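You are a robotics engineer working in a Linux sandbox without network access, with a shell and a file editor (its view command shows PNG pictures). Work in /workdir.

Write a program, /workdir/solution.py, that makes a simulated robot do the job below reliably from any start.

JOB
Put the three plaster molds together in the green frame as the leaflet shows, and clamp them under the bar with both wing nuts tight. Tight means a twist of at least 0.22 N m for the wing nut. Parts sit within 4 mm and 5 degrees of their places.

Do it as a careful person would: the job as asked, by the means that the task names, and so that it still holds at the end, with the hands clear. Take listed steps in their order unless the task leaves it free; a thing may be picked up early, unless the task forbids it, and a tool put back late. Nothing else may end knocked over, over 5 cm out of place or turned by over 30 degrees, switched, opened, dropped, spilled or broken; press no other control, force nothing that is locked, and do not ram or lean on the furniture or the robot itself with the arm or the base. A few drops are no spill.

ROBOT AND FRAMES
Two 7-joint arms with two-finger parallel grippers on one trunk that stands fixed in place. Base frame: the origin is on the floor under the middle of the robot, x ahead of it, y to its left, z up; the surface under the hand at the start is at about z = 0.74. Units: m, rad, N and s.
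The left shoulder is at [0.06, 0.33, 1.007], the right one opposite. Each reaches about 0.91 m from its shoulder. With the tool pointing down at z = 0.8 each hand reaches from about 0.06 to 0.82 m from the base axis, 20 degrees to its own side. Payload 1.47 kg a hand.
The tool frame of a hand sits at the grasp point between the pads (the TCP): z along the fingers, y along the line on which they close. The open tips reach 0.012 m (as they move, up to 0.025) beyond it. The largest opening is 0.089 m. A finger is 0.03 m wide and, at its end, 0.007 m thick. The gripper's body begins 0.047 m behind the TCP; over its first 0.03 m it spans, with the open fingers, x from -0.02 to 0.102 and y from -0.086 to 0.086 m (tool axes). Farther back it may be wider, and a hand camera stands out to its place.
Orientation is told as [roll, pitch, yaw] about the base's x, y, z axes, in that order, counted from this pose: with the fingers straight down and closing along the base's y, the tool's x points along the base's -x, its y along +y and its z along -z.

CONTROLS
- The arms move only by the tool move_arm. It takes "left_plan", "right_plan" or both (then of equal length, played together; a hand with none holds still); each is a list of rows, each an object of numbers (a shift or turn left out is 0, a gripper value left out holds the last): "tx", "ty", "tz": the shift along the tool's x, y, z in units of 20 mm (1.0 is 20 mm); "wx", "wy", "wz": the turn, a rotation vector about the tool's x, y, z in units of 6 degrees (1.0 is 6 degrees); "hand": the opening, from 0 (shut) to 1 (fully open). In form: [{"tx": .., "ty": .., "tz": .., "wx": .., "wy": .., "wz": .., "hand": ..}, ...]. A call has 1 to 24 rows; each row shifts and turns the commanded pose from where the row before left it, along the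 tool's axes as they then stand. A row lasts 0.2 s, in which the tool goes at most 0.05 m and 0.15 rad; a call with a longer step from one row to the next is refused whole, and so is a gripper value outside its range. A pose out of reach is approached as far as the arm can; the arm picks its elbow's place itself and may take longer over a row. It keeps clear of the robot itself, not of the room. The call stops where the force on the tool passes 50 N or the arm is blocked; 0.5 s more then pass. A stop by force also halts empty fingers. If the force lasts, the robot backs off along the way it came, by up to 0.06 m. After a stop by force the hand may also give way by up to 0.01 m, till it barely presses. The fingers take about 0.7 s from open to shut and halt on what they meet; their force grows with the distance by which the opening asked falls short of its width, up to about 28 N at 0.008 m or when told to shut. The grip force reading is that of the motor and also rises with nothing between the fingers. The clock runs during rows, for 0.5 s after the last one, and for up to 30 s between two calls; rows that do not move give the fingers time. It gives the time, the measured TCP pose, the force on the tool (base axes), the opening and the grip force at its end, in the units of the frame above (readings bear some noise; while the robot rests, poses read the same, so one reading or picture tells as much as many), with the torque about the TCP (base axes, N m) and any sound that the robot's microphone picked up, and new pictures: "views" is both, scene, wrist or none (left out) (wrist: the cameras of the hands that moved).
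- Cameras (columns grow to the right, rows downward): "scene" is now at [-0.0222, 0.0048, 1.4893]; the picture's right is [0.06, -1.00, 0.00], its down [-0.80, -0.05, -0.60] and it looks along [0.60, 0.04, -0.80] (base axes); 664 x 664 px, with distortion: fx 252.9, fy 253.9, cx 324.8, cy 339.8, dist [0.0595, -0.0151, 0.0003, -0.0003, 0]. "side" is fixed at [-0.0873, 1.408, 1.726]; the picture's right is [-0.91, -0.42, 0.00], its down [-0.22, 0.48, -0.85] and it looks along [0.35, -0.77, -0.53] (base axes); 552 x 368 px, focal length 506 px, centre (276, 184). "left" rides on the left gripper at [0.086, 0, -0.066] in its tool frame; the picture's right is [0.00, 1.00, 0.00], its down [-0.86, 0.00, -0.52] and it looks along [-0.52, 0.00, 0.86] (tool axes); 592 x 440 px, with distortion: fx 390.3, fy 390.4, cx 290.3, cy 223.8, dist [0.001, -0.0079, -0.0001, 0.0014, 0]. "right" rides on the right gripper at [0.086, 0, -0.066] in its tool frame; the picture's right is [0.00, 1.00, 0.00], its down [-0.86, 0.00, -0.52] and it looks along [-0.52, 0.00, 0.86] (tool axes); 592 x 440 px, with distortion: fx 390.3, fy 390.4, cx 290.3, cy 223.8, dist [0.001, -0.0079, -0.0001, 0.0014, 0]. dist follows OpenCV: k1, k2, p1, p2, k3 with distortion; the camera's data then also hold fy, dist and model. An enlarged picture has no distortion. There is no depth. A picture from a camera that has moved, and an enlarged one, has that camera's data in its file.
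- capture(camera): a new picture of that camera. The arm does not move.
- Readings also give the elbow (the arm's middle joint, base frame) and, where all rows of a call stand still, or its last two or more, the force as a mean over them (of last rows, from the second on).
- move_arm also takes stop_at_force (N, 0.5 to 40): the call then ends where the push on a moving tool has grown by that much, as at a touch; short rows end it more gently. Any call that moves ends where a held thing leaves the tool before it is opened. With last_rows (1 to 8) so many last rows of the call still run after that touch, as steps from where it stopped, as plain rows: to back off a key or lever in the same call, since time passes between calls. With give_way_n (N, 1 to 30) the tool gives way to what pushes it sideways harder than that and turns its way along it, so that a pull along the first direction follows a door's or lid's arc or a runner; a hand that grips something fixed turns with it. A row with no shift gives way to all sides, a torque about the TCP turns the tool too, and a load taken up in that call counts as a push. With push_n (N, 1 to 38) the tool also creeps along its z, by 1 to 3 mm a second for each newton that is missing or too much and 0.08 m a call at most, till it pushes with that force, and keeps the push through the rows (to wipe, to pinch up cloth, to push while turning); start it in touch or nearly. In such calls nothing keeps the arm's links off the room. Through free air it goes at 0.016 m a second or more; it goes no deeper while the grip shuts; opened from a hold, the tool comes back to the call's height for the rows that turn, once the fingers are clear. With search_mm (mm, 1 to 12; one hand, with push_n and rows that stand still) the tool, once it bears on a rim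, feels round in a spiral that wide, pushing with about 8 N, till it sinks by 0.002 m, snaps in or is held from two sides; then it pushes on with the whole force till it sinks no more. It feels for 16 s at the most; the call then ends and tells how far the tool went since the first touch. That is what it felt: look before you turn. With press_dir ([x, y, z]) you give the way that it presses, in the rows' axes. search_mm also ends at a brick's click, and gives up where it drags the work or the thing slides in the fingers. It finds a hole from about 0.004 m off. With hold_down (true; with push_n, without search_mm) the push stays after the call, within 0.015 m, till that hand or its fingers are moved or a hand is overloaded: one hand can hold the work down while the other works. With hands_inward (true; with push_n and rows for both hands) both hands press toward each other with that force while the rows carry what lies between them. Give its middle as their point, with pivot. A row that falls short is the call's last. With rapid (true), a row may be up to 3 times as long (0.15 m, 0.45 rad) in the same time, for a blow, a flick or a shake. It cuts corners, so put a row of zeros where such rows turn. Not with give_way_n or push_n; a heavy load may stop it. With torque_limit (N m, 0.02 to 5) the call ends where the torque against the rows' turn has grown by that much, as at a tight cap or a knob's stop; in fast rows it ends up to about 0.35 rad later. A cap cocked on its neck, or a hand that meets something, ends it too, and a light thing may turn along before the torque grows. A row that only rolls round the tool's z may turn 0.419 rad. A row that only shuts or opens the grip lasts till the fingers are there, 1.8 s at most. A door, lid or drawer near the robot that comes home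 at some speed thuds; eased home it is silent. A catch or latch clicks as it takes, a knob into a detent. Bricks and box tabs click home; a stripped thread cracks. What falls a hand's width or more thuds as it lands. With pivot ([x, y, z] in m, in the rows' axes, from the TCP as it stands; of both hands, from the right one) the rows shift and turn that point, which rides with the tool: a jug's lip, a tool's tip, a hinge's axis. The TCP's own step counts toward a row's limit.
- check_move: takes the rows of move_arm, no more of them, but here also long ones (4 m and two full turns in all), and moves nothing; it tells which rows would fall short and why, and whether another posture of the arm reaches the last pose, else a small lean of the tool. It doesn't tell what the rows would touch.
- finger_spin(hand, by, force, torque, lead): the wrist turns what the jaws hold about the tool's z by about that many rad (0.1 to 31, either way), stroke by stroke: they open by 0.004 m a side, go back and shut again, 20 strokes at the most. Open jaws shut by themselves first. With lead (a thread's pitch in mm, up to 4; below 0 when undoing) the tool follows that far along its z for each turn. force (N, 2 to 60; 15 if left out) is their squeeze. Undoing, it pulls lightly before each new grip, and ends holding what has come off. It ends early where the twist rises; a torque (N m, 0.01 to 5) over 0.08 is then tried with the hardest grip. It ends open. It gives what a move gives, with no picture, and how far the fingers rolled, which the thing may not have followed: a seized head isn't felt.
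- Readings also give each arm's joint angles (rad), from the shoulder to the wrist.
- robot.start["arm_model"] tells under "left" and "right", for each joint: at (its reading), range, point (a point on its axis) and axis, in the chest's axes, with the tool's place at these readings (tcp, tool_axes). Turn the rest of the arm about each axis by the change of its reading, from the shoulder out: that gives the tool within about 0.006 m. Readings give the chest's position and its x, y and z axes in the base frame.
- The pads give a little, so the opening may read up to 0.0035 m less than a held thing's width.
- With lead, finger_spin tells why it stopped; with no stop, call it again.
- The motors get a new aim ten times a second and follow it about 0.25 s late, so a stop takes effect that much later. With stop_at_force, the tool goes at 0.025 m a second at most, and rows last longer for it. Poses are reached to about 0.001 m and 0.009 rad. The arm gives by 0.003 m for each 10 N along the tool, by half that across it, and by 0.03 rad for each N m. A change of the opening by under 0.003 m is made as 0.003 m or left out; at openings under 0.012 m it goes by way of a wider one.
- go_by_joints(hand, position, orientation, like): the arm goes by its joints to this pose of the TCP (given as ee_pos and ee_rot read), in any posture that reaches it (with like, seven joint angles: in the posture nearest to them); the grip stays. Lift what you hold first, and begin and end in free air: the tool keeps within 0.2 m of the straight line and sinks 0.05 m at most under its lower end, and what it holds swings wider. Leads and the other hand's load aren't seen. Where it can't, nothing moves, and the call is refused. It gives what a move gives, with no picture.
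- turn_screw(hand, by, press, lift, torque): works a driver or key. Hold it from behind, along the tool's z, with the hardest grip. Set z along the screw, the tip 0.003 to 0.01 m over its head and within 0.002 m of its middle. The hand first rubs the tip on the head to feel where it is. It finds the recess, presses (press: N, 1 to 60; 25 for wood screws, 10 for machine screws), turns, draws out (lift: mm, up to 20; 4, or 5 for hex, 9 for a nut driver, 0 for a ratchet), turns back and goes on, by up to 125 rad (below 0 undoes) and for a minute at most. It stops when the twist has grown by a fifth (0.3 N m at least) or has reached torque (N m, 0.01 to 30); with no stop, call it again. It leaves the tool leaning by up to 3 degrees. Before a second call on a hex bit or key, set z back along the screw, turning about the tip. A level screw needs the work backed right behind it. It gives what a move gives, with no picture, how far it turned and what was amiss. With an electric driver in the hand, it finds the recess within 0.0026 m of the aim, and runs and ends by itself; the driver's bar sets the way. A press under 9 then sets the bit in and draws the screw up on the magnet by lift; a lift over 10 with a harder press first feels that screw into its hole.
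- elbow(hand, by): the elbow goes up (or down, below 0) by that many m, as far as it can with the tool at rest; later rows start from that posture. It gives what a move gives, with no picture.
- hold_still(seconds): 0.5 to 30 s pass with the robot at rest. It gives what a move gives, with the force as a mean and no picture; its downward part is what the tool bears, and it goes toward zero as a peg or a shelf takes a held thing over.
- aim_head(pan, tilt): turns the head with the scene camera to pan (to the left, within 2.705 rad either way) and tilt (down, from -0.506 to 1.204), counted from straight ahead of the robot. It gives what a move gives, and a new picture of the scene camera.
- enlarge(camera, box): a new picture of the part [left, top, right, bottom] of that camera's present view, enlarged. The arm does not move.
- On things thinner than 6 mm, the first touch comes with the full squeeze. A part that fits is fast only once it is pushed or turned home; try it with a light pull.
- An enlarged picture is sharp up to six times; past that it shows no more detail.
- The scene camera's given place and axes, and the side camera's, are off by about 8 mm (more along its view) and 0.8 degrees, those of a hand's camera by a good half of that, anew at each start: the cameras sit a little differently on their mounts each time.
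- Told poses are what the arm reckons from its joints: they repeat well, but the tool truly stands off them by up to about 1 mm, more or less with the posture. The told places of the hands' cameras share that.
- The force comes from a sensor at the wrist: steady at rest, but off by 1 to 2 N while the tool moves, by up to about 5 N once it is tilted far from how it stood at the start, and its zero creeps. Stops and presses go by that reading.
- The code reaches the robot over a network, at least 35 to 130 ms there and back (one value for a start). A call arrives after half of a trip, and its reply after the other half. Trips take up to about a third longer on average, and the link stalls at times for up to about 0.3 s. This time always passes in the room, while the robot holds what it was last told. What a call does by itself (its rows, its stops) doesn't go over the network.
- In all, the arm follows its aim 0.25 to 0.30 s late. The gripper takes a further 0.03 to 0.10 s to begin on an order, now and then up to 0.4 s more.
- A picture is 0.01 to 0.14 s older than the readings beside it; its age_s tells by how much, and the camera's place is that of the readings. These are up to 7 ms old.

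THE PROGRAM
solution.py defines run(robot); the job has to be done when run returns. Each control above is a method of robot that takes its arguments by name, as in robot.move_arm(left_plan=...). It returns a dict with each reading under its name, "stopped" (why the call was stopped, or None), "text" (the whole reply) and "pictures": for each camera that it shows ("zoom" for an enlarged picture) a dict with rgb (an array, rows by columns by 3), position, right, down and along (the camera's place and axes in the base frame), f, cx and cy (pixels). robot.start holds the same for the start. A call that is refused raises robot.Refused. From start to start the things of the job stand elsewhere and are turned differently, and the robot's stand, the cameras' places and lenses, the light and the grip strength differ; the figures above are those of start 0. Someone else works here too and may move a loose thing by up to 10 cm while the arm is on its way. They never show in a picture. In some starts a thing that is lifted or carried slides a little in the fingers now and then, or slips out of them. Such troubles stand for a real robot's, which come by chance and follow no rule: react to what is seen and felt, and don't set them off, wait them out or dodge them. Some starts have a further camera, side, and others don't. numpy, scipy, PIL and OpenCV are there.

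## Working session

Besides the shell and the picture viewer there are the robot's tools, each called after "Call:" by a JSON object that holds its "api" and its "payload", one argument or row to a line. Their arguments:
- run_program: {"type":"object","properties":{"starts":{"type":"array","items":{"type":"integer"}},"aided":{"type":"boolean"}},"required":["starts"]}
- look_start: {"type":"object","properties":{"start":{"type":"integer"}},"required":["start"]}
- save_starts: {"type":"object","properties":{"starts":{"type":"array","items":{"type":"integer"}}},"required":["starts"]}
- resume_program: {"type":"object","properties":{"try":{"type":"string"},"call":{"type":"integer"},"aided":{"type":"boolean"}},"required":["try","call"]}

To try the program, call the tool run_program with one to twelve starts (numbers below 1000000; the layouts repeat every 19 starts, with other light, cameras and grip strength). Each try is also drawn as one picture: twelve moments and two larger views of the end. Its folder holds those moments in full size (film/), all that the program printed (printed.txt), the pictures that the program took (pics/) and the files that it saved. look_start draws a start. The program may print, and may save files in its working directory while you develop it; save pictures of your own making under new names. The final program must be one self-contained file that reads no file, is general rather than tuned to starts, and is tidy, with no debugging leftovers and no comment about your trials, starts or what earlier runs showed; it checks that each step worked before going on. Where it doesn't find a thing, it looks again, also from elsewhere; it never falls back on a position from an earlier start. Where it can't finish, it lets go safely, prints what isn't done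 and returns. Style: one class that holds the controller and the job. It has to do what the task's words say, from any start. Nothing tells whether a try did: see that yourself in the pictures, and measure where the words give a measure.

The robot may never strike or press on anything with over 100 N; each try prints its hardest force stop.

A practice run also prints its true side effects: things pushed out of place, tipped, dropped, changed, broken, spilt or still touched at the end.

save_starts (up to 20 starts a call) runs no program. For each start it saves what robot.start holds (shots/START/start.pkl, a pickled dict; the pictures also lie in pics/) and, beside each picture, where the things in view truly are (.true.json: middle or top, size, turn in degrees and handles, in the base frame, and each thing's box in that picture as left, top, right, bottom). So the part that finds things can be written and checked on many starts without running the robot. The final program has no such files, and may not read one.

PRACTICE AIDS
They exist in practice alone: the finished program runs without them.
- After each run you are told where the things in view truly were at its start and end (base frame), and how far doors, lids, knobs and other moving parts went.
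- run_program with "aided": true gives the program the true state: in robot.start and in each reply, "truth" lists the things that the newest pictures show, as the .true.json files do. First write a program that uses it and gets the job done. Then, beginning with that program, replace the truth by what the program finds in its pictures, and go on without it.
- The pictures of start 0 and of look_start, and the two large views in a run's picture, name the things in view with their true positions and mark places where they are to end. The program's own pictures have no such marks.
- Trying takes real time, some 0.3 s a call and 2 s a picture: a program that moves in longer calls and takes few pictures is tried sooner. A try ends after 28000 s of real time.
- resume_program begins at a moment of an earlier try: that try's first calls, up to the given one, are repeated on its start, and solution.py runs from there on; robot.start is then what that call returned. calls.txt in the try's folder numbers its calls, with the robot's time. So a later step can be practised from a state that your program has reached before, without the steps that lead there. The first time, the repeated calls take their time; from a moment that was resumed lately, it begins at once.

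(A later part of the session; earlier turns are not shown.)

```bash
cd /workdir/dev; ls; wc -l geo.py parts.py vis.py kin.py plan.py job.py; cat build.py
```

```text
b3.py
bak1
bak2
bak3
base.py
build.py
collect.py
data.py
dbg.py
dimfit.py
edge_test.py
elg
final_backup_1.py
final_backup_2.py
geo.py
job.py
kin.py
lg
meas.py
mkwarm.py
models.py
mont.py
parts.py
plan.py
py
sv.py
t1.py
vis.py
vis_old.py
warm_test.py
x_reach.py
x_track.py
   166 geo.py
   146 parts.py
   625 vis.py
   113 kin.py
   391 plan.py
   788 job.py
  2229 total
import sys,re
final='final' in sys.argv
extra=[a for a in sys.argv[1:] if a.endswith('.py')]
out=[]
for f in ['geo.py','parts.py','vis.py','kin.py','plan.py','job.py']+([] if final else ['dbg.py'])+extra:
    t=open('/workdir/dev/'+f).read()
    t=re.sub(r'^from (geo|kin|vis|parts|plan|job) import \*\n','',t,flags=re.M)
    if final: t=re.sub(r'^.*#DBG\n','',t,flags=re.M)
    out.append(t.strip('\n'))
open('/workdir/solution.py','w').write('\n\n\n'.join(out)+'\n')
```

```bash
cd /workdir/dev; sed -n 1,420p job.py
```

```text
from geo import *
from parts import *
from vis import *
from kin import *
from plan import *
# ---------------------------------------------------------------- the job

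FULL_OPENING, PITCH = 0.0888, 1.25 * MM
HOME = 1.8 * MM  # a part that stops higher than this over its place rests on a rim
CAMERA = shift(0.086, 0, -0.066) @ turn("y", -31.1) @ turn("z", 90)
SURVEY = ((-0.03, 0.0, 0.45, 45, 55), (-0.03, 0.33, 0.42, 90, 80), (0.03, 0.33, 0.42, 180, 90),
          (-0.06, 0.08, 0.44, 180, 88), (-0.05, 0.05, 0.38, 270, 60), (-0.12, 0.30, 0.42, 270, 78))
RETRIES = np.array([(0, 0), (0, 0), (1.5, 0), (-1.5, 0), (0, 1.2), (0, -1.2), (3, 0), (-3, 0)]) * MM
INSPECTION = ((0, 0, 0.32, 70, 62), (0, 0, 0.33, 180, 88), (0, 0, 0.32, 280, 65))
SECOND_LOOK = ((0, 0, 0.23, 60, 59), (0, 0, 0.24, 180, 75), (0, 0, 0.23, 300, 59))
CLOSE_UP = ((0, 0, 0.16, 60, 59), (0, 0, 0.16, 180, 59), (0, 0, 0.16, 300, 59))


class MoldAssembly:
    """Finds the parts, sets them in the frame in the leaflet's order, and tightens the nuts."""

    def __init__(self, robot):
        self.robot, self.reply = robot, robot.start
        chest = pose(np.array(self.reply["chest axes"]).T, self.reply["chest position"])
        self.chains = {hand: arm_chain(self.reply["arm_model"][hand], chest) for hand in SIDE}
        self.aims = {hand: self.tool(hand) for hand in SIDE}
        self.mounts = {hand: np.eye(4) for hand in SIDE}
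        self.scene, self.clutter, self.frame, self.board, self.anchor = [], [], None, None, None
        self.busy, self.load, self.misses, self.seen = None, None, [], 0

    # ------------------------------------------------------------ moving

    def tool(self, hand):
        rotation = Rotation.from_euler("xyz", self.reply[hand + "_ee_rot"]).as_matrix()
        return pose(rotation, self.reply[hand + "_ee_pos"]) @ TOOL_DOWN

    def opening(self, hand):
        return self.reply[hand + "_gripper_width"]

    def joints(self, hand):
        return np.array(self.reply[hand + "_joint angles"])

    def site(self, *left_out):
        return make_site(but(self.scene, *left_out) + self.clutter, self.misses)

    def send(self, hand, rows, **options):
        """Plays rows; gives whether nothing stopped them."""
        self.reply = self.robot.move_arm(**{hand + "_plan": rows}, **options)
        if self.reply["stopped"]:
            LOG("  stop", self.reply["stopped"].split(";")[0].replace("the force on the tool changed by as much as was asked", "force"), np.round(self.reply[hand + "_contact_force"], 1), np.round(self.reply[hand + "_ft_torque"], 3))  #DBG
            self.aims[hand] = self.tool(hand)
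        return not self.reply["stopped"]

    def drive(self, hand, poses, **options):
        """Moves through the poses; gives whether the hand came to the last one."""
        for leg in (poses[first:first + 23] for first in range(0, len(poses), 23)):
            if not self.send(hand, rows_of(self.aims[hand], leg) + [{}], **options):
                return False
            distance, angle = apart(self.tool(hand), leg[-1])
            if distance > 0.002 or angle > 0.8: LOG("  off", round(distance * 1000, 1), round(angle, 2))  #DBG
            if distance > 0.005 or angle > 2:
                self.aims[hand] = self.tool(hand)
                return False
            self.aims[hand] = leg[-1]
        share = 0.5 if distance < 0.003 and angle < 1 else 1.0
        self.aims[hand] = nudged(poses[-1], share * offset_of(self.tool(hand), poses[-1]))
        return True

    def poise(self, hand, goal):
        """Takes a short step, and corrects it until the hand stands exactly over the goal."""
        for _ in range(3):
            if not self.feel(hand, goal, slow=0.0) or np.hypot(*(self.tool(hand) - goal)[:2, 3]) < 0.6 * MM:
                break

    def feel(self, hand, goal, force=6.0, slow=0.008):
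        """Moves straight to the goal, gently over the last stretch; gives whether it met nothing."""
        way = goal[:3, 3] - self.aims[hand][:3, 3]
        near = shift(*-unit(way) * min(slow, np.linalg.norm(way))) @ goal
        poses = glide(self.aims[hand], near) + (glide(near, goal, step=0.0015) if slow else [])
        return self.drive(hand, poses, stop_at_force=force)

    def grip(self, hand, width):
        self.send(hand, [{"hand": float(np.clip(width / FULL_OPENING, 0, 1))}])

    def envelope(self, hand):
        """Points, in the tool's frame, on the hand and on what it holds."""
        points = hand_skin(round(self.opening(hand), 3))
        if self.load is None:
            return points
        return np.r_[points, moved(self.load.seat, self.load.item.body.points)]

    def raise_elbow(self, hand):
        """Keeps the elbow up, clear of the walls and in the posture that moves are planned for."""
        sag = elbow_sag(self.chains[hand], self.joints(hand))
        if sag > 0.006:
            before = self.joints(hand), self.tool(hand), self.reply["t"], self.reply[hand + "_elbow"]  #DBG
            self.reply = self.robot.elbow(hand=hand, by=float(sag + 0.02))
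            LOG("  elbow", hand, round(sag, 3), round(elbow_sag(self.chains[hand], self.joints(hand)), 3), np.degrees(before[0]).round(), np.degrees(self.joints(hand)).round(), np.round(before[3], 2), np.round(apart(before[1], self.tool(hand)), 4), round(self.reply["t"] - before[2], 1), self.reply["stopped"])  #DBG

    def travel(self, hand, goal, close=False):
        """Goes to a pose over whatever lies between: well over it, or close and feeling its way."""
        if self.busy not in (None, hand):
            self.park()
        self.busy, site = hand, self.site(*[self.load.item] if self.load else [])
        top, margin = (site.tight, 0.002) if close else (np.maximum(site.wide, 65), 0.02)
        for _ in range(3):
            poses = passage(top, margin, self.chains[hand], self.joints(hand), self.aims[hand], goal,
                            self.envelope(hand))
            arrived = self.drive(hand, poses, **{"stop_at_force": 8} if close else {})
            if self.reply["stopped"]:
                break
            if not close:
                self.raise_elbow(hand)
            if arrived:
                return True
            LOG("  short", np.degrees(self.joints(hand)).round(), np.degrees(postures(self.chains[hand], goal[None])[0][0]).round(), goal[:3, 3].round(3), goal[:3, 2].round(2), self.reply["text"][:300].replace("\n", " "))  #DBG
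        return False

    def above(self, hand, tool, margin):
        """The tool pose, kept in reach and raised till the hand and its load are a margin clear of everything."""
        site = self.site(*[self.load.item] if self.load else [])
        for _ in range(3):
            tool = within_reach(self.chains[hand], tool)
            tool = shift(z=max(0.0, depth_in(site.easy, carried(tool, self.envelope(hand))) + margin)) @ tool
        return tool

    def withdraw(self, hand, distance):
        """Leaves a grasp the way the fingers came."""
        start = self.aims[hand]
        near = backed_off(start, min(0.012, distance / 2))
        return self.drive(hand, glide(start, near, step=0.005) + glide(near, backed_off(start, distance), step=0.02))

    def park(self):
        if self.busy:
            self.travel(self.busy, shift(0.27, 0.45 * SIDE[self.busy], 1.12) @ turn("z", 180) @ TOOL_DOWN)
            self.busy = None

    # ------------------------------------------------------------ looking

    def view(self, hand):
        picture = self.robot.capture(camera=hand)["pictures"][hand]
        view = make_view(picture, hand, self.tool(hand), self.opening(hand))
        view.pose = view.told @ self.mounts[hand]
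        if self.load:
            self.load.item.pose = self.tool(hand) @ self.load.seat
        return view

    def tour(self, hand, centre, stations):
        """Views of the table around a centre, each from as near to its station as the arm can get."""
        views, chain = [], self.chains[hand]
        self.grip(hand, FULL_OPENING)
        for x, y, distance, yaw, slope in stations:
            eye = (shift(centre[0] + x, centre[1] + SIDE[hand] * y, BOARD) @ turn("z", SIDE[hand] * yaw + 90)
                   @ turn("x", 90 + slope) @ shift(z=-distance))
            tool = self.above(hand, eye @ inverse(CAMERA), 0.03)
            inward = unit((chain.points[0] + (0.4, 0, 0) - tool[:3, 3]) * (1, 1, 0))
            tools = np.array([shift(*step * inward) @ tool for step in np.arange(0, 0.16, 0.03)])
            reachable = postures(chain, tools)[1] > 0
            if reachable.any() and self.travel(hand, tools[reachable.argmax()]):
                views.append(self.view(hand))
        return views

    def overview(self):
        """A view from the head that shows the frame, and where that lies."""
        for pan, tilt in ((0, 0.93), (0.4, 0.8), (-0.4, 0.8), (0, 0.6)):
            self.reply = self.robot.aim_head(pan=pan, tilt=tilt)
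            view = make_view(self.reply["pictures"]["scene"])
            cells = patch_of([view], "green", [])
            if cells is not None:
                return view, cells.mean(0)
        raise RuntimeError("the frame is nowhere to be seen")

    def survey(self):
        """Looks the whole table over with both hands."""
        LOG("SURVEY t", self.reply["t"])  #DBG
        self.park()
        overview, centre = self.overview()
        views = [view for hand in SIDE for view in self.tour(hand, centre, SURVEY)]
        if self.scene:
            self.revise(views, open_ground(self.scene))
        else:
            self.set_scene(views, overview)
        self.clear_doubts(views)

    def set_scene(self, views, overview):
        """Finds all things for the first time, and calibrates the hands' cameras by them."""
        self.scene, self.clutter = find_setting(views, overview, self.mounts), find_rag(views)
        if not self.scene:
            raise RuntimeError("the hands' cameras don't show the frame")
        self.frame, self.board = self.scene[:2]
        find_parts(views, self.scene, open_ground(self.scene))
        loose = [(item, RESTING) for item in self.scene if item.kind in ("foot", "half", "collar")]
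        adjust(views, loose + [(self.frame, FLAT)], self.scene, (5, 4, 3), 0.5, self.mounts)
        self.frame.pose = self.anchor = shift(*self.frame.pose[:2, 3], BOARD) @ turn("z", heading(self.frame.pose))
        for item in self.parts():
            settle(views, item, self.scene)
        self.take_stock()
        LOG("mounts", {h: (to_twist(m) * 1000).round(1) for h, m in self.mounts.items()})  #DBG
        for item in self.scene: LOG("   ", show(item))  #DBG

    def clear_doubts(self, views):
        """Looks from nearer at the loose parts that the views hardly bear out, and at the spots where they
        show the colour of a lacking part."""
        loose = but(self.parts(), *self.frame.riders)
        for spot in [item.pose[:3, 3] for item in loose if rate(views, item, self.scene).edges < 0.53]:
            self.inspect(spot, SECOND_LOOK)
        for kinds in GROUPS:
            tried = []
            while lacking(self.scene, kinds) and len(tried) < 4:
                spot = next_spot(views, kinds, BOARD, open_ground(self.scene), self.scene, tried)
                if spot is None:
                    break
                tried.append(spot)
                self.inspect(spot, SECOND_LOOK)

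    def track_frame(self, views, least):
        """Follows the frame if the views show the least length of its edges; gives the share that they bear
        out, else 1. The anchor, where the frame is mostly seen, goes a part of the way."""
        if frame_share(views, self.frame, self.scene)[1] < least:
            return 1.0
        share = follow_frame(views, self.frame, self.scene, self.anchor)
        if share > 0.45:
            self.anchor = nudged(self.anchor, 0.2 * offset_of(self.frame.pose, self.anchor))
        return share

    def revise(self, views, allowed):
        """Follows what the views still show, forgets what they don't, and adds what is lacking."""
        found = self.track_frame(views, 0.5) < 0.45 and find_by_colour(views, "frame", [])
        if found:
            set_pose(self.frame, found.pose)
            adjust(views, [(self.frame, SLIDING)], self.scene, (16, 12, 9))
            if follow_frame(views, self.frame, self.scene, self.frame.pose) > 0.52:
                self.anchor = self.frame.pose
            set_pose(self.frame, self.anchor)
        for item in [item for item in self.parts() if not self.is_fast(item)]:
            fit = refit(views, item, self.scene)
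            if fit.rating.length > 5 * item.body.radius:
                LOG("  revise", show(fit))  #DBG
                item.pose = fit.pose
                settle(views, item, self.scene)
                if fit.rating.edges < (0.42 if fit.rating.colour > 0.3 and item.kind != "nut" else 0.55):
                    self.forget(item)
        count = len(self.scene)  #DBG
        if lacking(self.scene, ["bar"]):
            bar = find_by_colour(views, "bar", self.scene)
            bar = bar and refined(views, "bar", bar.pose, self.scene)
            self.scene += [bar] if bar and bar.rating.edges > 0.45 else []
        for _, kind, places in self.open_slots():
            for slot in places:
                if lacking(self.scene, [kind]):
                    fit = refined(views, kind, self.frame.pose @ slot, self.scene, RESTING)
                    self.scene += [fit] if is_convincing(fit, 0.56) and is_vacant(fit, self.scene) else []
        find_parts(views, self.scene, allowed)
        for item in self.scene[count:]: LOG("  found", show(item))  #DBG
        self.take_stock()

    def inspect(self, spot, stations):
        LOG("LOOK FOR" if stations is INSPECTION else "LOOK NEARER", spot.round(3), lacking(self.scene, KINDS), "t", self.reply["t"])  #DBG
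        near = np.linalg.norm(MAP[..., :2] - spot[:2], axis=2) < 0.2
        self.revise(self.tour("left" if spot[1] > 0 else "right", spot, stations), open_ground(self.scene) & near)

    def look_for(self, spot):
        """Looks around a spot where something is amiss, and farther if a part is still lacking."""
        self.inspect(spot, INSPECTION)
        if len(self.scene) < self.seen:
            self.survey()
        self.seen = len(self.scene)

    def study_nuts(self):
        """Looks from several sides at the loose nuts that may be leaning on something."""
        for nut in but(self.parts(), *self.frame.riders):
            if nut.kind == "nut" and nut.pose is not nut.studied and lies_by_a_step(self.site(nut), nut):
                views = self.tour("left" if nut.pose[1, 3] > 0 else "right", nut.pose[:3, 3], CLOSE_UP)
                views = [view for view in views if in_sight(view, nut.pose[None, :3, 3], but(self.scene, nut))[0]]
                fit = fit_askew(views, nut, self.scene) if len(views) > 1 else None
                LOG("STUDY", len(views), show(nut, False), "->", fit and show(fit, False), fit and round(fit.rating.edges, 2), "t", self.reply["t"])  #DBG
                if fit and fit.rating.edges > 0.5:
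                    nut.pose = nut.studied = fit.pose
                for view in views: LOG("  glance", "study", show(nut, False), "e0 c0 l0"); SAVE(view, self.scene)  #DBG

    def glance(self, hand, item):
        """Fits a part, and what is near it, to a new picture; gives whether that shows them as expected."""
        view = self.view(hand)
        expected = item.pose  #DBG
        by_frame = (np.abs(moved(inverse(self.frame.pose), item.pose[:3, 3])[:2]) < (0.27, 0.16)).all()
        frame_seen = not by_frame or self.track_frame([view], 0.12 if self.load else 0.5) > 0.33
        screwed = item.kind == "nut" and item.slot is not None
        if screwed or item.pose is item.studied:
            fit = follow_level(view, item, self.scene)
        elif self.load:
            fit = follow_held(view, item, self.scene, self.tool(hand), self.load.width, self.load.play)
        else:
            fit = follow_resting(view, item, self.scene)
        LOG("  glance", "held" if self.load else "", show(fit, False), "e%.2f c%.2f l%.2f" % (fit.rating.edges, fit.rating.colour, fit.rating.length), "moved", (offset_of(fit.pose, expected) * np.repeat([1000, 57.3], 3)).round(1), "dz", round(1000 * fit.dz, 1))  #DBG
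        seen = (frame_seen or screwed) and fit.rating.edges > (0.5 if item.kind == "nut" else 0.4)
        if seen:
            item.pose = fit.pose
        for other in but(self.parts(), item):
            if seen and apart(other.pose, item.pose)[0] < 0.1 and not self.is_fast(other):
                seen = follow_neighbour(view, other, self.scene) or other.slot is None
        SAVE(view, self.scene)  #DBG
        return seen

    def review(self, hand, item):
        """Steps back from a part and sees how it lies."""
        if not (self.travel(hand, self.above(hand, self.aims[hand] @ shift(z=-0.03), 0.01))
                and self.glance(hand, item)):
            self.look_for(item.pose[:3, 3])
        self.take_stock()

    # ------------------------------------------------------------ keeping stock

    def parts(self):
        return [item for item in self.scene if item.kind in GRASPS]

    def forget(self, item):
        LOG("  forget", show(item))  #DBG
        self.scene = but(self.scene, item)
        self.frame.riders = but(self.frame.riders, item)

    def misfit(self, item, slot):  #DBG
        offset = inverse(self.frame.pose @ slot) @ item.pose  #DBG
        return np.hypot(*offset[:2, 3]), abs(offset[2, 3]), min(apart(offset, s)[1] for s in KINDS[item.kind].spins)  #DBG
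    def sits_in(self, item, slot):
        """Whether a part is where a slot would have it, level and down; a nut is noted when it is screwed on."""
        if item.kind == "nut":
            return item.slot is slot
        offset = inverse(self.frame.pose @ slot) @ item.pose
        down = abs(offset[2, 3]) < 1.5 * MM and offset[2, 2] > np.cos(np.radians(2))
        return down and alike(item.kind, offset, np.eye(4), 0.004, 4)

    def take_stock(self):
        """Notes which parts sit in their slots, and so ride with the frame; gives whether that has changed."""
        before = self.frame.riders
        for item in self.parts():
            item.slot = next((slot for kind, places in STEPS.values() for slot in places
                              if kind == item.kind and self.sits_in(item, slot)), None)
        self.frame.riders = [item for item in self.parts() if item.slot is not None]
        return bool(but(before, *self.frame.riders) or but(self.frame.riders, *before))

    def is_fast(self, item):
        """Whether a part can't have left its slot: it is screwed on, or has another one on it."""
        return item.slot is not None and (item.kind == "nut" or any(
            other.slot[2, 3] > item.slot[2, 3] and abs(other.slot[0, 3] - item.slot[0, 3]) < max(
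                item.body.high[0], other.body.high[0]) for other in self.frame.riders))

    def open_slots(self):
        """The leaflet's steps that aren't done, each with its kind and its empty slots."""
        steps = [(name, kind, but(places, *[item.slot for item in self.frame.riders]))
                 for name, (kind, places) in STEPS.items()]
        return [step for step in steps if step[2]]

    def goal_in(self, kind, slot):
        """Where a part belongs: in a mold, that goes by how the mold's other parts sit in the pocket."""
        offsets = [offset_of(item.pose, self.frame.pose @ item.slot @ spin) for item in self.frame.riders
                   for spin in KINDS[item.kind].spins if kind in ("half", "collar") and item.slot[0, 3] == slot[0, 3]
                   and apart(item.pose, self.frame.pose @ item.slot @ spin)[1] < 90]
        return nudged(self.frame.pose @ slot, np.mean(offsets or [np.zeros(6)], axis=0) * (1, 1, 0, 0, 0, 1))

    # ------------------------------------------------------------ choosing

    def prospects(self, item, rough=False):
        """The site around a part, and the holds that can take it there: also rough ones, if they will do."""
        site = self.site(item)
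        grasps = GRASPS[item.kind] + (pinches(site, item) if rough and item.kind == "nut" else [])
        return site, holds_at(site, self.chains, bearing(item), by_either_hand(grasps))

    def choose(self, kind, places):
        """The best next move towards filling one of the slots; None if there is none."""
        spins = [turn("z", a) for a in range(0, 360, 90)] if kind == "nut" else KINDS[kind].spins
        goals = [self.goal_in(kind, slot) @ spin for slot in places for spin in spins]
        loose = but(self.parts(), *self.frame.riders)
        options = [(item, *self.prospects(item)) for item in loose if item.kind == kind]
        for thorough in (False, True):
            moves = []
            for item, site, holds in options:
                move = (move_on(site, self.chains, free_spots(site, item), item, holds, goals) if thorough
                        else move_to_goal(site, self.chains, item, holds, goals))
                if move:
                    move.item, move.slot = item, None
                    if move.final:
                        move.slot = min(places, key=lambda slot: apart(self.frame.pose @ slot, move.target)[0])
                        move.spin = inverse(self.goal_in(kind, move.slot)) @ move.target
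                    moves.append(move)
            best = min(moves, key=lambda move: move.cost, default=None)
            if best and (thorough or best.cost < EASY):
                return best
        return self.make_way([item for item, _, _ in options], goals, loose) if options else None

    def make_way(self, wanted, goals, loose):
        """A move that takes aside the loose part nearest to the wanted ones or to their goals, or else
        a wanted one itself."""
        spots = [item.pose for item in wanted] + goals

        def nearness(other):
            return min(apart(other.pose, spot)[0] or 0.08 for spot in spots)

        for item in sorted(loose, key=nearness):
            if nearness(item) > 0.13:
                break
            site, holds = self.prospects(item, rough=True)
            away = [(spot, cost) for spot, cost in free_spots(site, item)
                    if all(np.linalg.norm(spot - other[:2, 3]) > 0.1 for other in spots)]
            move = move_aside(site, self.chains, away, item, holds)
            if move:
                move.item, move.slot = item, None
                return move
        return None

    # ------------------------------------------------------------ handling

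    def is_holding(self, hand, width, slack=0.006):
        return abs(self.opening(hand) - width) < slack and self.opening(hand) > 0.0015

    def approach(self, item, hold):
        """Brings the open fingers near a part and takes a close look; gives whether it is there."""
        self.grip(hold.hand, hold.width + 0.014)
        return (self.travel(hold.hand, self.above(hold.hand, bearing(item) @ hold.tool @ shift(z=-0.085), 0.01))
                and self.glance(hold.hand, item))
```

```bash
cd /workdir/dev; sed -n 420,790p job.py
```

```text
    def take(self, item, hold):
        """Closes the fingers on a part, from the floor up if it lies low; gives whether they hold it."""
        hand, site, tool = hold.hand, self.site(item), bearing(item) @ hold.tool
        depths = {gap: depth_in(site.tight, carried(tool, hand_skin(hold.width, gap))) for gap in (0.007, 0.005, GAP)}
        LOG("  depths", [round(1000 * float(v), 1) for v in depths.values()])  #DBG
        if depths[GAP] > 0.002:
            return False
        gap = next(gap for gap, depth in depths.items() if depth < depths[GAP] + MM or depth < -0.003)
        if gap < 0.007:
            self.grip(hand, hold.width + 2 * gap)
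        if not self.travel(hand, backed_off(tool, 0.04), close=True):
            return False
        if depths[GAP] > -0.005 and not hold.final:
            self.feel(hand, backed_off(tool, depths[GAP] - 0.003), 3.0, 0.014)
            growth = (finger_tip(hold.width) - finger_tip(hold.width + 2 * gap)) * -tool[2, 2]
            LOG("  floor at", round(1000 * (self.tool(hand)[2, 3] - tool[2, 3]), 1), round(growth * 1000, 1))  #DBG
            self.drive(hand, [backed_off(self.aims[hand], growth + MM * hold.rough)])
        else:
            self.feel(hand, tool)
        if apart(self.tool(hand), tool)[0] < 0.007 and self.tool(hand)[2, 3] < tool[2, 3] + 0.004:
            self.grip(hand, 0.0)
            error = (inverse(tool) @ self.tool(hand))[:3, 3]
            LOG("  width", self.opening(hand), round(hold.width, 4), (1000 * error).round(1))  #DBG
            if self.is_holding(hand, hold.width, 0.03 if hold.rough else 0.004):
                seat = inverse(tool) @ item.pose if hold.rough else inverse(hold.tool)
                self.load = Record(item=item, hand=hand, seat=shift(-error[0], 0, -error[2]) @ seat,
                                   width=round(self.opening(hand), 3), play=0.5 if hold.final else 6.0)
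                return True
            self.grip(hand, hold.width + 2 * gap)
        self.withdraw(hand, 0.06)
        return False

    def let_go(self):
        """Opens the fingers as far as there is room, and withdraws."""
        hand, item = self.load.hand, self.load.item
        width = round(self.opening(hand), 3)
        roomy = depth_in(self.site(item).easy, carried(self.tool(hand), hand_skin(width))) < 0
        item.pose, self.load = self.tool(hand) @ self.load.seat, None
        self.grip(hand, width + (0.016 if roomy else 0.008))
        self.withdraw(hand, 0.05)

    def check_load(self):
        """Sees how the part sits in the fingers; gives whether it is still there."""
        load = self.load
        if not self.is_holding(load.hand, load.width) or not self.glance(load.hand, load.item):
            return False
        load.seat = inverse(self.tool(load.hand)) @ load.item.pose
        return True

    def present_hold(self):
        return Record(hand=self.load.hand, tool=inverse(self.load.seat), width=self.load.width, cost=0.0)

    def set_down(self, move):
        """Lowers the load on to the board and lets it go; gives whether it came to that. If the part
        doesn't sit in the fingers as planned, the move is planned anew."""
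        load, hand = self.load, self.load.hand
        for fresh in (False, True):
            tool = move.target @ move.hold.tool
            if not (self.travel(hand, self.above(hand, shift(z=0.025) @ tool, 0.012))
                    and self.is_holding(hand, load.width)):
                return False
            self.check_load()
            as_planned = alike(load.item.kind, load.seat, inverse(move.hold.tool), 0.005, 7)
            better = not (as_planned or fresh) and move.by(self.present_hold())
            if not better:
                break
            move = better
            LOG("  anew", round(move.cost, 1), move.target[:3, 3].round(3), round(lean_of(move.target @ move.hold.tool)))  #DBG
        self.feel(hand, shift(z=BOARD - 0.006 - lowest(load.item.body, tool @ load.seat)) @ tool, 3.0, 0.018)
        LOG("  down at", (1000 * (self.tool(hand) @ self.load.seat - move.target)[:3, 3]).round(1))  #DBG
        self.let_go()
        load.item.pose = move.rest if as_planned else load.item.pose
        return True

    def put_aside(self):
        """Sets the load down on a free spot; gives whether it came to that."""
        load, site = self.load, self.site(self.load.item)
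        if not self.is_holding(load.hand, load.width):
            return False
        load.item.pose = self.tool(load.hand) @ load.seat
        move = move_aside(site, self.chains, free_spots(site, load.item), load.item, [self.present_hold()])
        LOG("  aside", move and move.target[:3, 3].round(3))  #DBG
        return move is not None and self.set_down(move)

    def tool_for(self, move, aside=0.0, up=0.0):
        """The tool pose that has the load in its slot, or so far aside and up from there."""
        return self.goal_in(move.item.kind, move.slot) @ shift(0, aside, up) @ move.spin @ inverse(self.load.seat)

    def line_up(self, move, aside, lead):
        """Brings the load over its slot, by what the camera sees of both; gives whether it is there."""
        hand, load, below = self.load.hand, self.load, but(self.frame.riders, self.load.item)
        for _ in range(4):
            if not (self.check_load() and all(self.sits_in(item, item.slot) for item in below)):
                return False
            if load.item.kind == "nut":
                if not alike("nut", load.seat, inverse(move.hold.tool), 0.008, 7):
                    return False
                load.seat = hung_straight(load.seat, move.hold.tool)
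            level = self.tool_for(move, aside, lead)
            if depth_in(self.site(load.item).top, carried(self.tool_for(move), hand_skin(load.width))) > MM:
                return False
            gaps = np.abs(offset_of(self.tool(hand), level))
            if (gaps < (0.005, 0.005, 0.012, 0.03, 0.03, 0.03)).all():
                return True
            raised = shift(z=max(0.0, self.aims[hand][2, 3] - level[2, 3])) @ level
            self.drive(hand, glide(self.aims[hand], raised) + glide(raised, level), stop_at_force=6.0)
        return False

    def lower(self, hand, seated, lead, forces):
        """Lowers the load from over a pose until it rests; gives how far over that pose it does."""
        self.poise(hand, shift(z=lead - 0.003) @ seated)
        LOG("  poised", (offset_of(self.tool(hand), shift(z=lead - 0.003) @ seated) * np.repeat([1000, 57.3], 3)).round(1))  #DBG
        for force in forces:
            self.feel(hand, shift(z=-0.005) @ seated, force, 0.013)
            LOG("  height", (offset_of(self.tool(hand), seated) * np.repeat([1000, 57.3], 3)).round(1))  #DBG
            if self.tool(hand)[2, 3] - seated[2, 3] < HOME:
                break
        return self.tool(hand)[2, 3] - seated[2, 3]

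    def insert(self, move):
        """Seats the load in its slot, and leaves the fingers on it; gives whether it went home. A mold's
        first half goes in clear of the recess's rim and then slides to it; the second comes from outside."""
        hand, kind = self.load.hand, move.item.kind
        if kind == "nut":
            joints = postures(self.chains[hand], (move.target @ inverse(self.load.seat))[None])[0][0]
            move.spin = move.spin @ turn("z", np.degrees(self.chains[hand].sense * joints[6]) + 90)
        paired = any(item.kind == "half" and item.slot[0, 3] == move.slot[0, 3] for item in self.frame.riders)
        aside, entry = (0.0, 0.0) if kind != "half" else (0.004, 0.4 * MM) if paired else (-1.5 * MM, -1.5 * MM)
        lead = 0.036 if kind == "bar" else 0.012
        if not self.travel(hand, self.above(hand, self.tool_for(move, aside, lead), 0.01)):
            return False
        for x, y in RETRIES:
            if not self.line_up(move, aside, lead):
                return False
            across, zero = unit(self.aims[hand][:3, 1] * (1, 1, 0)), self.reply[hand + "_contact_force"][2]
            seated = shift(*x * np.cross(across, UP) + y * across) @ self.tool_for(move, entry)
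            height = self.lower(hand, seated, lead, (4.0,) if kind == "nut" else (6.0, 10.0))
            if kind == "nut" and not -1.5 * MM < height < 2.2 * MM:
                self.load.seat = shift(z=height - 0.5 * MM) @ self.load.seat
            elif self.start_thread(hand, zero) if kind == "nut" else height < HOME:
                if entry < 0:
                    raised = shift(z=0.5 * MM) @ self.aims[hand]
                    way = (self.tool_for(move, 0.3 * MM) - self.tool_for(move, entry))[:3, 3]
                    self.drive(hand, [raised] + glide(raised, shift(*way) @ raised, step=MM), stop_at_force=4.0)
                return True
            clear = 0.06 if kind == "bar" else max(lead, height + 0.005)
            self.drive(hand, glide(self.aims[hand], shift(z=clear) @ seated, step=0.005))
        return False

    def deliver(self, move):
        """Takes the load to its slot or to its spot on the board, and leaves it; gives whether it got there."""
        hand, item = self.load.hand, move.item
        if not self.drive(hand, glide(self.aims[hand], shift(z=0.015) @ self.aims[hand], step=0.005)):
            return False
        if not move.final:
            return self.set_down(move)
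        if not self.insert(move):
            return False
        if item.kind == "nut":
            item.slot, item.hold, item.level = move.slot, move.hold, BOARD + move.slot[2, 3] - PITCH / 2
            self.run_down(hand, move.hold)
        self.misses = []
        self.let_go()
        return True

    def carry_out(self, move):
        """Makes a move and sees how the part then lies; where something is amiss, it looks around."""
        hand, item, known = move.hold.hand, move.item, move.item.pose
        LOG("MOVE", show(item, False), hand, "final" if move.final else "park", round(move.cost, 1), "w", round(move.hold.width, 4), "rough" * move.hold.rough, "lean", round(lean_of(item.pose @ move.hold.tool)), round(lean_of(move.target @ move.hold.tool)), "to", move.target[:3, 3].round(3), "t", self.reply["t"])  #DBG
        if not self.approach(item, move.hold):
            print("A %s isn't seen where it was; looking for it." % item.kind)
            self.misses.append(bearing(item) @ move.hold.tool)
            self.look_for(item.pose[:3, 3])
        elif self.take_stock() or not alike(item.kind, known, item.pose, 0.012, 12):
            print("Things lie otherwise than was thought; planning anew.")
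        elif not self.take(item, move.hold):
            print("A %s wasn't gripped; trying anew." % item.kind)
            self.misses.append(bearing(item) @ move.hold.tool)
            self.review(hand, item)
        elif self.deliver(move):
            self.review(hand, item)
            if move.final and item.kind != "nut": LOG("  misfit", (np.array(self.misfit(item, move.slot)) * (1000, 1000, 1)).round(1))  #DBG
        else:
            self.misses.append(move.target @ move.hold.tool)
            if self.put_aside():
                print("A %s didn't go to its place, and was put aside." % item.kind)
                self.review(hand, item)
                self.look_for(move.target[:3, 3])
            else:
                spot = self.tool(hand)[:3, 3]
                self.get_rid_of_load()
                self.forget(item)
                self.look_for(spot)

    def get_rid_of_load(self):
        """Lowers what may still be in the fingers until it rests, and lets it go."""
        hand, kind = self.load.hand, self.load.item.kind
        if self.is_holding(hand, self.load.width):
            print("A %s is left where the hand stands." % kind)
            self.feel(hand, shift(z=TABLE - self.aims[hand][2, 3]) @ self.aims[hand], 4.0)
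            self.let_go()
        else:
            print("A %s slipped out of the fingers." % kind)
            self.load = None
            self.withdraw(hand, 0.06)

    # ------------------------------------------------------------ screwing

    def roll(self, hand, degrees, pace, pitch=0.0, axis=np.eye(4), **options):
        """Turns the tool about its own axis or one beside it, so many degrees a row; gives whether
        nothing stopped it."""
        start = self.aims[hand]
        poses = [start @ axis @ turn("z", a) @ shift(z=pitch * a / 360) @ inverse(axis)
                 for a in np.linspace(0, degrees, int(abs(degrees) / pace) + 2)[1:]]
        self.aims[hand] = poses[-1]
        return self.send(hand, rows_of(start, poses), **options)

    def stroke_left(self, hand):
        """How far (degrees) the wrist can still turn a nut clockwise."""
        return 150 - np.degrees(self.chains[hand].sense * self.joints(hand)[6])

    def wind(self, hand, degrees, pace, **options):
        """Turns a nut along its thread and keeps count of its level; gives whether nothing stopped it."""
        before = self.stroke_left(hand)
        free = self.roll(hand, degrees, pace, PITCH, **options)
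        self.load.item.level -= PITCH * (before - self.stroke_left(hand)) / 360
        return free

    def start_thread(self, hand, zero):
        """Turns a nut on to its stud under a light push; gives whether it then bears a pull."""
        axis = shift(*self.load.seat[:2, 3])
        self.roll(hand, 180, 8, axis=axis, push_n=4)
        start = self.tool(hand)
        for _ in range(8):
            self.send(hand, [{"tz": -0.06}, {}, {}])
            pull = zero - self.reply[hand + "_contact_force"][2]
            LOG("  pull", round(pull, 1), (1000 * (self.tool(hand) - start)[:3, 3]).round(1))  #DBG
            if pull > 3.5 or self.tool(hand)[2, 3] - start[2, 3] > 0.003:
                break
        self.aims[hand] = shift(z=0.3 * MM * pull) @ self.tool(hand)
        if pull > 3.5:
            self.drive(hand, [start])
        else:
            self.roll(hand, -180, 8, axis=axis)
        return pull > 3.5

    def regrip(self, hand, degrees=-180):
        """Lets go of a nut's wings and takes them again half a turn off."""
        height = self.load.item.level + self.load.item.hold.tool[2, 3]
        self.grip(hand, 0.058)
        self.roll(hand, degrees, 23)
        self.aims[hand] = self.tool(hand)
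        self.drive(hand, [shift(z=height - self.aims[hand][2, 3]) @ self.aims[hand]])
        self.grip(hand, 0.0)
        LOG("  regrip", self.opening(hand), np.round(self.reply[hand + "_contact_force"], 1), np.round(self.reply[hand + "_ft_torque"], 3), self.tool(hand)[:3, 3].round(4), round(height, 4))  #DBG
        if not self.is_holding(hand, self.load.width):
            raise RuntimeError("the fingers lost a wing nut on its stud")

    def screw(self, hand, degrees, limit):
        """Screws the nut in the fingers on, stroke by stroke; gives whether the twist stayed under the limit."""
        while degrees > 0:
            if self.stroke_left(hand) < min(degrees, 90):
                self.regrip(hand)
            stroke = min(degrees, self.stroke_left(hand))
            if not self.wind(hand, stroke, 16, torque_limit=limit):
                return False
            degrees -= stroke
        return True

    def run_down(self, hand, hold):
        """Takes a started nut by its middle, and screws it down to a little over the bar."""
        centred, self.load.seat = self.aims[hand] @ self.load.seat @ hold.tool, inverse(hold.tool)
        self.grip(hand, 0.058)
        self.drive(hand, [centred])
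        self.regrip(hand)
        self.screw(hand, 1440, 0.15)

    def twist(self, hand, zero, torque):
        """Turns a nut that is down, step by step, until it resists with the torque."""
        turned, felt = 0.0, [0.0] * 3
        while np.mean(felt[-3:]) < torque:
            step = np.clip((torque - felt[-1]) / 0.025, 2, min(15, 2 + turned / 2))
            if not self.screw(hand, step, 0.6):
                break
            turned += step
            felt.append(self.reply[hand + "_ft_torque"][2] - zero)
            if turned > 900:
                raise RuntimeError("a wing nut doesn't get tight")
        LOG("  twisted", torque, round(zero, 3), round(turned, 1), np.round(felt[3:], 2))  #DBG

    def take_screwed(self, nut):
        """Takes a nut on its stud by the wings; gives the hand, and what its torque reads with no load."""
        hand, nut.pose = nut.hold.hand, shift(z=nut.level - nut.pose[2, 3]) @ nut.pose
        holds = [Record(**dict(vars(nut.hold), tool=spin @ nut.hold.tool)) for spin in KINDS["nut"].spins]
        LOG("DRAW", show(nut, False), hand, "t", self.reply["t"])  #DBG
        for _ in range(4):
            angles = postures(self.chains[hand], np.array([nut.pose @ hold.tool for hold in holds]))[0][:, 6]
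            hold = holds[np.abs(self.chains[hand].sense * angles + 0.6).argmin()]
            if self.approach(nut, hold):
                zero = np.mean([self.robot.hold_still(seconds=0.5)[hand + "_ft_torque"][2] for _ in range(5)])
                if self.take(nut, hold):
                    return hand, zero
            self.look_for(nut.pose[:3, 3])
        raise RuntimeError("a wing nut can't be taken on its stud")

    def tighten(self):
        """Finds where each nut meets the bar, then draws them down in turns, so that the bar stays level."""
        first, second = sorted((item for item in self.parts() if item.kind == "nut"),
                               key=lambda nut: nut.hold.hand != self.busy)
        for nut, slack in ((first, 150), (second, 45)):
            hand, _ = self.take_screwed(nut)
            if self.screw(hand, 3000, 0.12):
                raise RuntimeError("a wing nut doesn't come down on the bar")
            if self.stroke_left(hand) + slack > 315:
                self.regrip(hand, 180)
            self.wind(hand, -slack, 20)
            self.let_go()
        for nut, torque in ((first, 0.15), (second, 0.24), (first, 0.33), (second, 0.33)):
            self.twist(*self.take_screwed(nut), torque)
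            self.let_go()
        LOG("nuts at", [round(1000 * float(nut.level - BOARD), 1) for nut in (first, second)])  #DBG
        if max(first.level, second.level) > BOARD + 0.146:
            raise RuntimeError("a wing nut has jammed over the bar")

    # ------------------------------------------------------------ the whole

    def assemble(self):
        fresh = True
        for _ in range(90):
            steps = self.open_slots()
            if not steps:
                return
            _, kind, places = steps[0]
            if kind == "nut":
                self.study_nuts()
            move = self.choose(kind, places)
            if move:
                self.carry_out(move)
            elif fresh:
                raise RuntimeError("no way was found to go on with the " + steps[0][0])
            else:
                self.survey()
            fresh = move is None
        raise RuntimeError("too many tries")

    def run(self):
        try:
            for hand in SIDE:
                self.drive(hand, glide(self.aims[hand], shift(z=1.12 - self.aims[hand][2, 3]) @ self.aims[hand]))
                self.busy = hand
                self.park()
            self.survey()
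            self.seen = len(self.scene)
            self.assemble()
            self.tighten()
            print("The molds are together and clamped.")
        except Exception as trouble:
            import traceback; LOG(traceback.format_exc())  #DBG
            steps = [name for name, _, _ in self.open_slots()] if self.frame else list(STEPS)
            print("Stopped, as %s. Not done: %s." % (trouble, ", ".join(steps + ["tightening"])))
            if self.load:
                self.get_rid_of_load()
        self.park()
        STATE(self)  #DBG


def run(robot):
    MoldAssembly(robot).run()
```

```bash
cd /workdir/dev; python build.py; python -c "import ast;ast.parse(open('../solution.py').read())"; wc -l ../solution.py
```

```text
2248 ../solution.py
```

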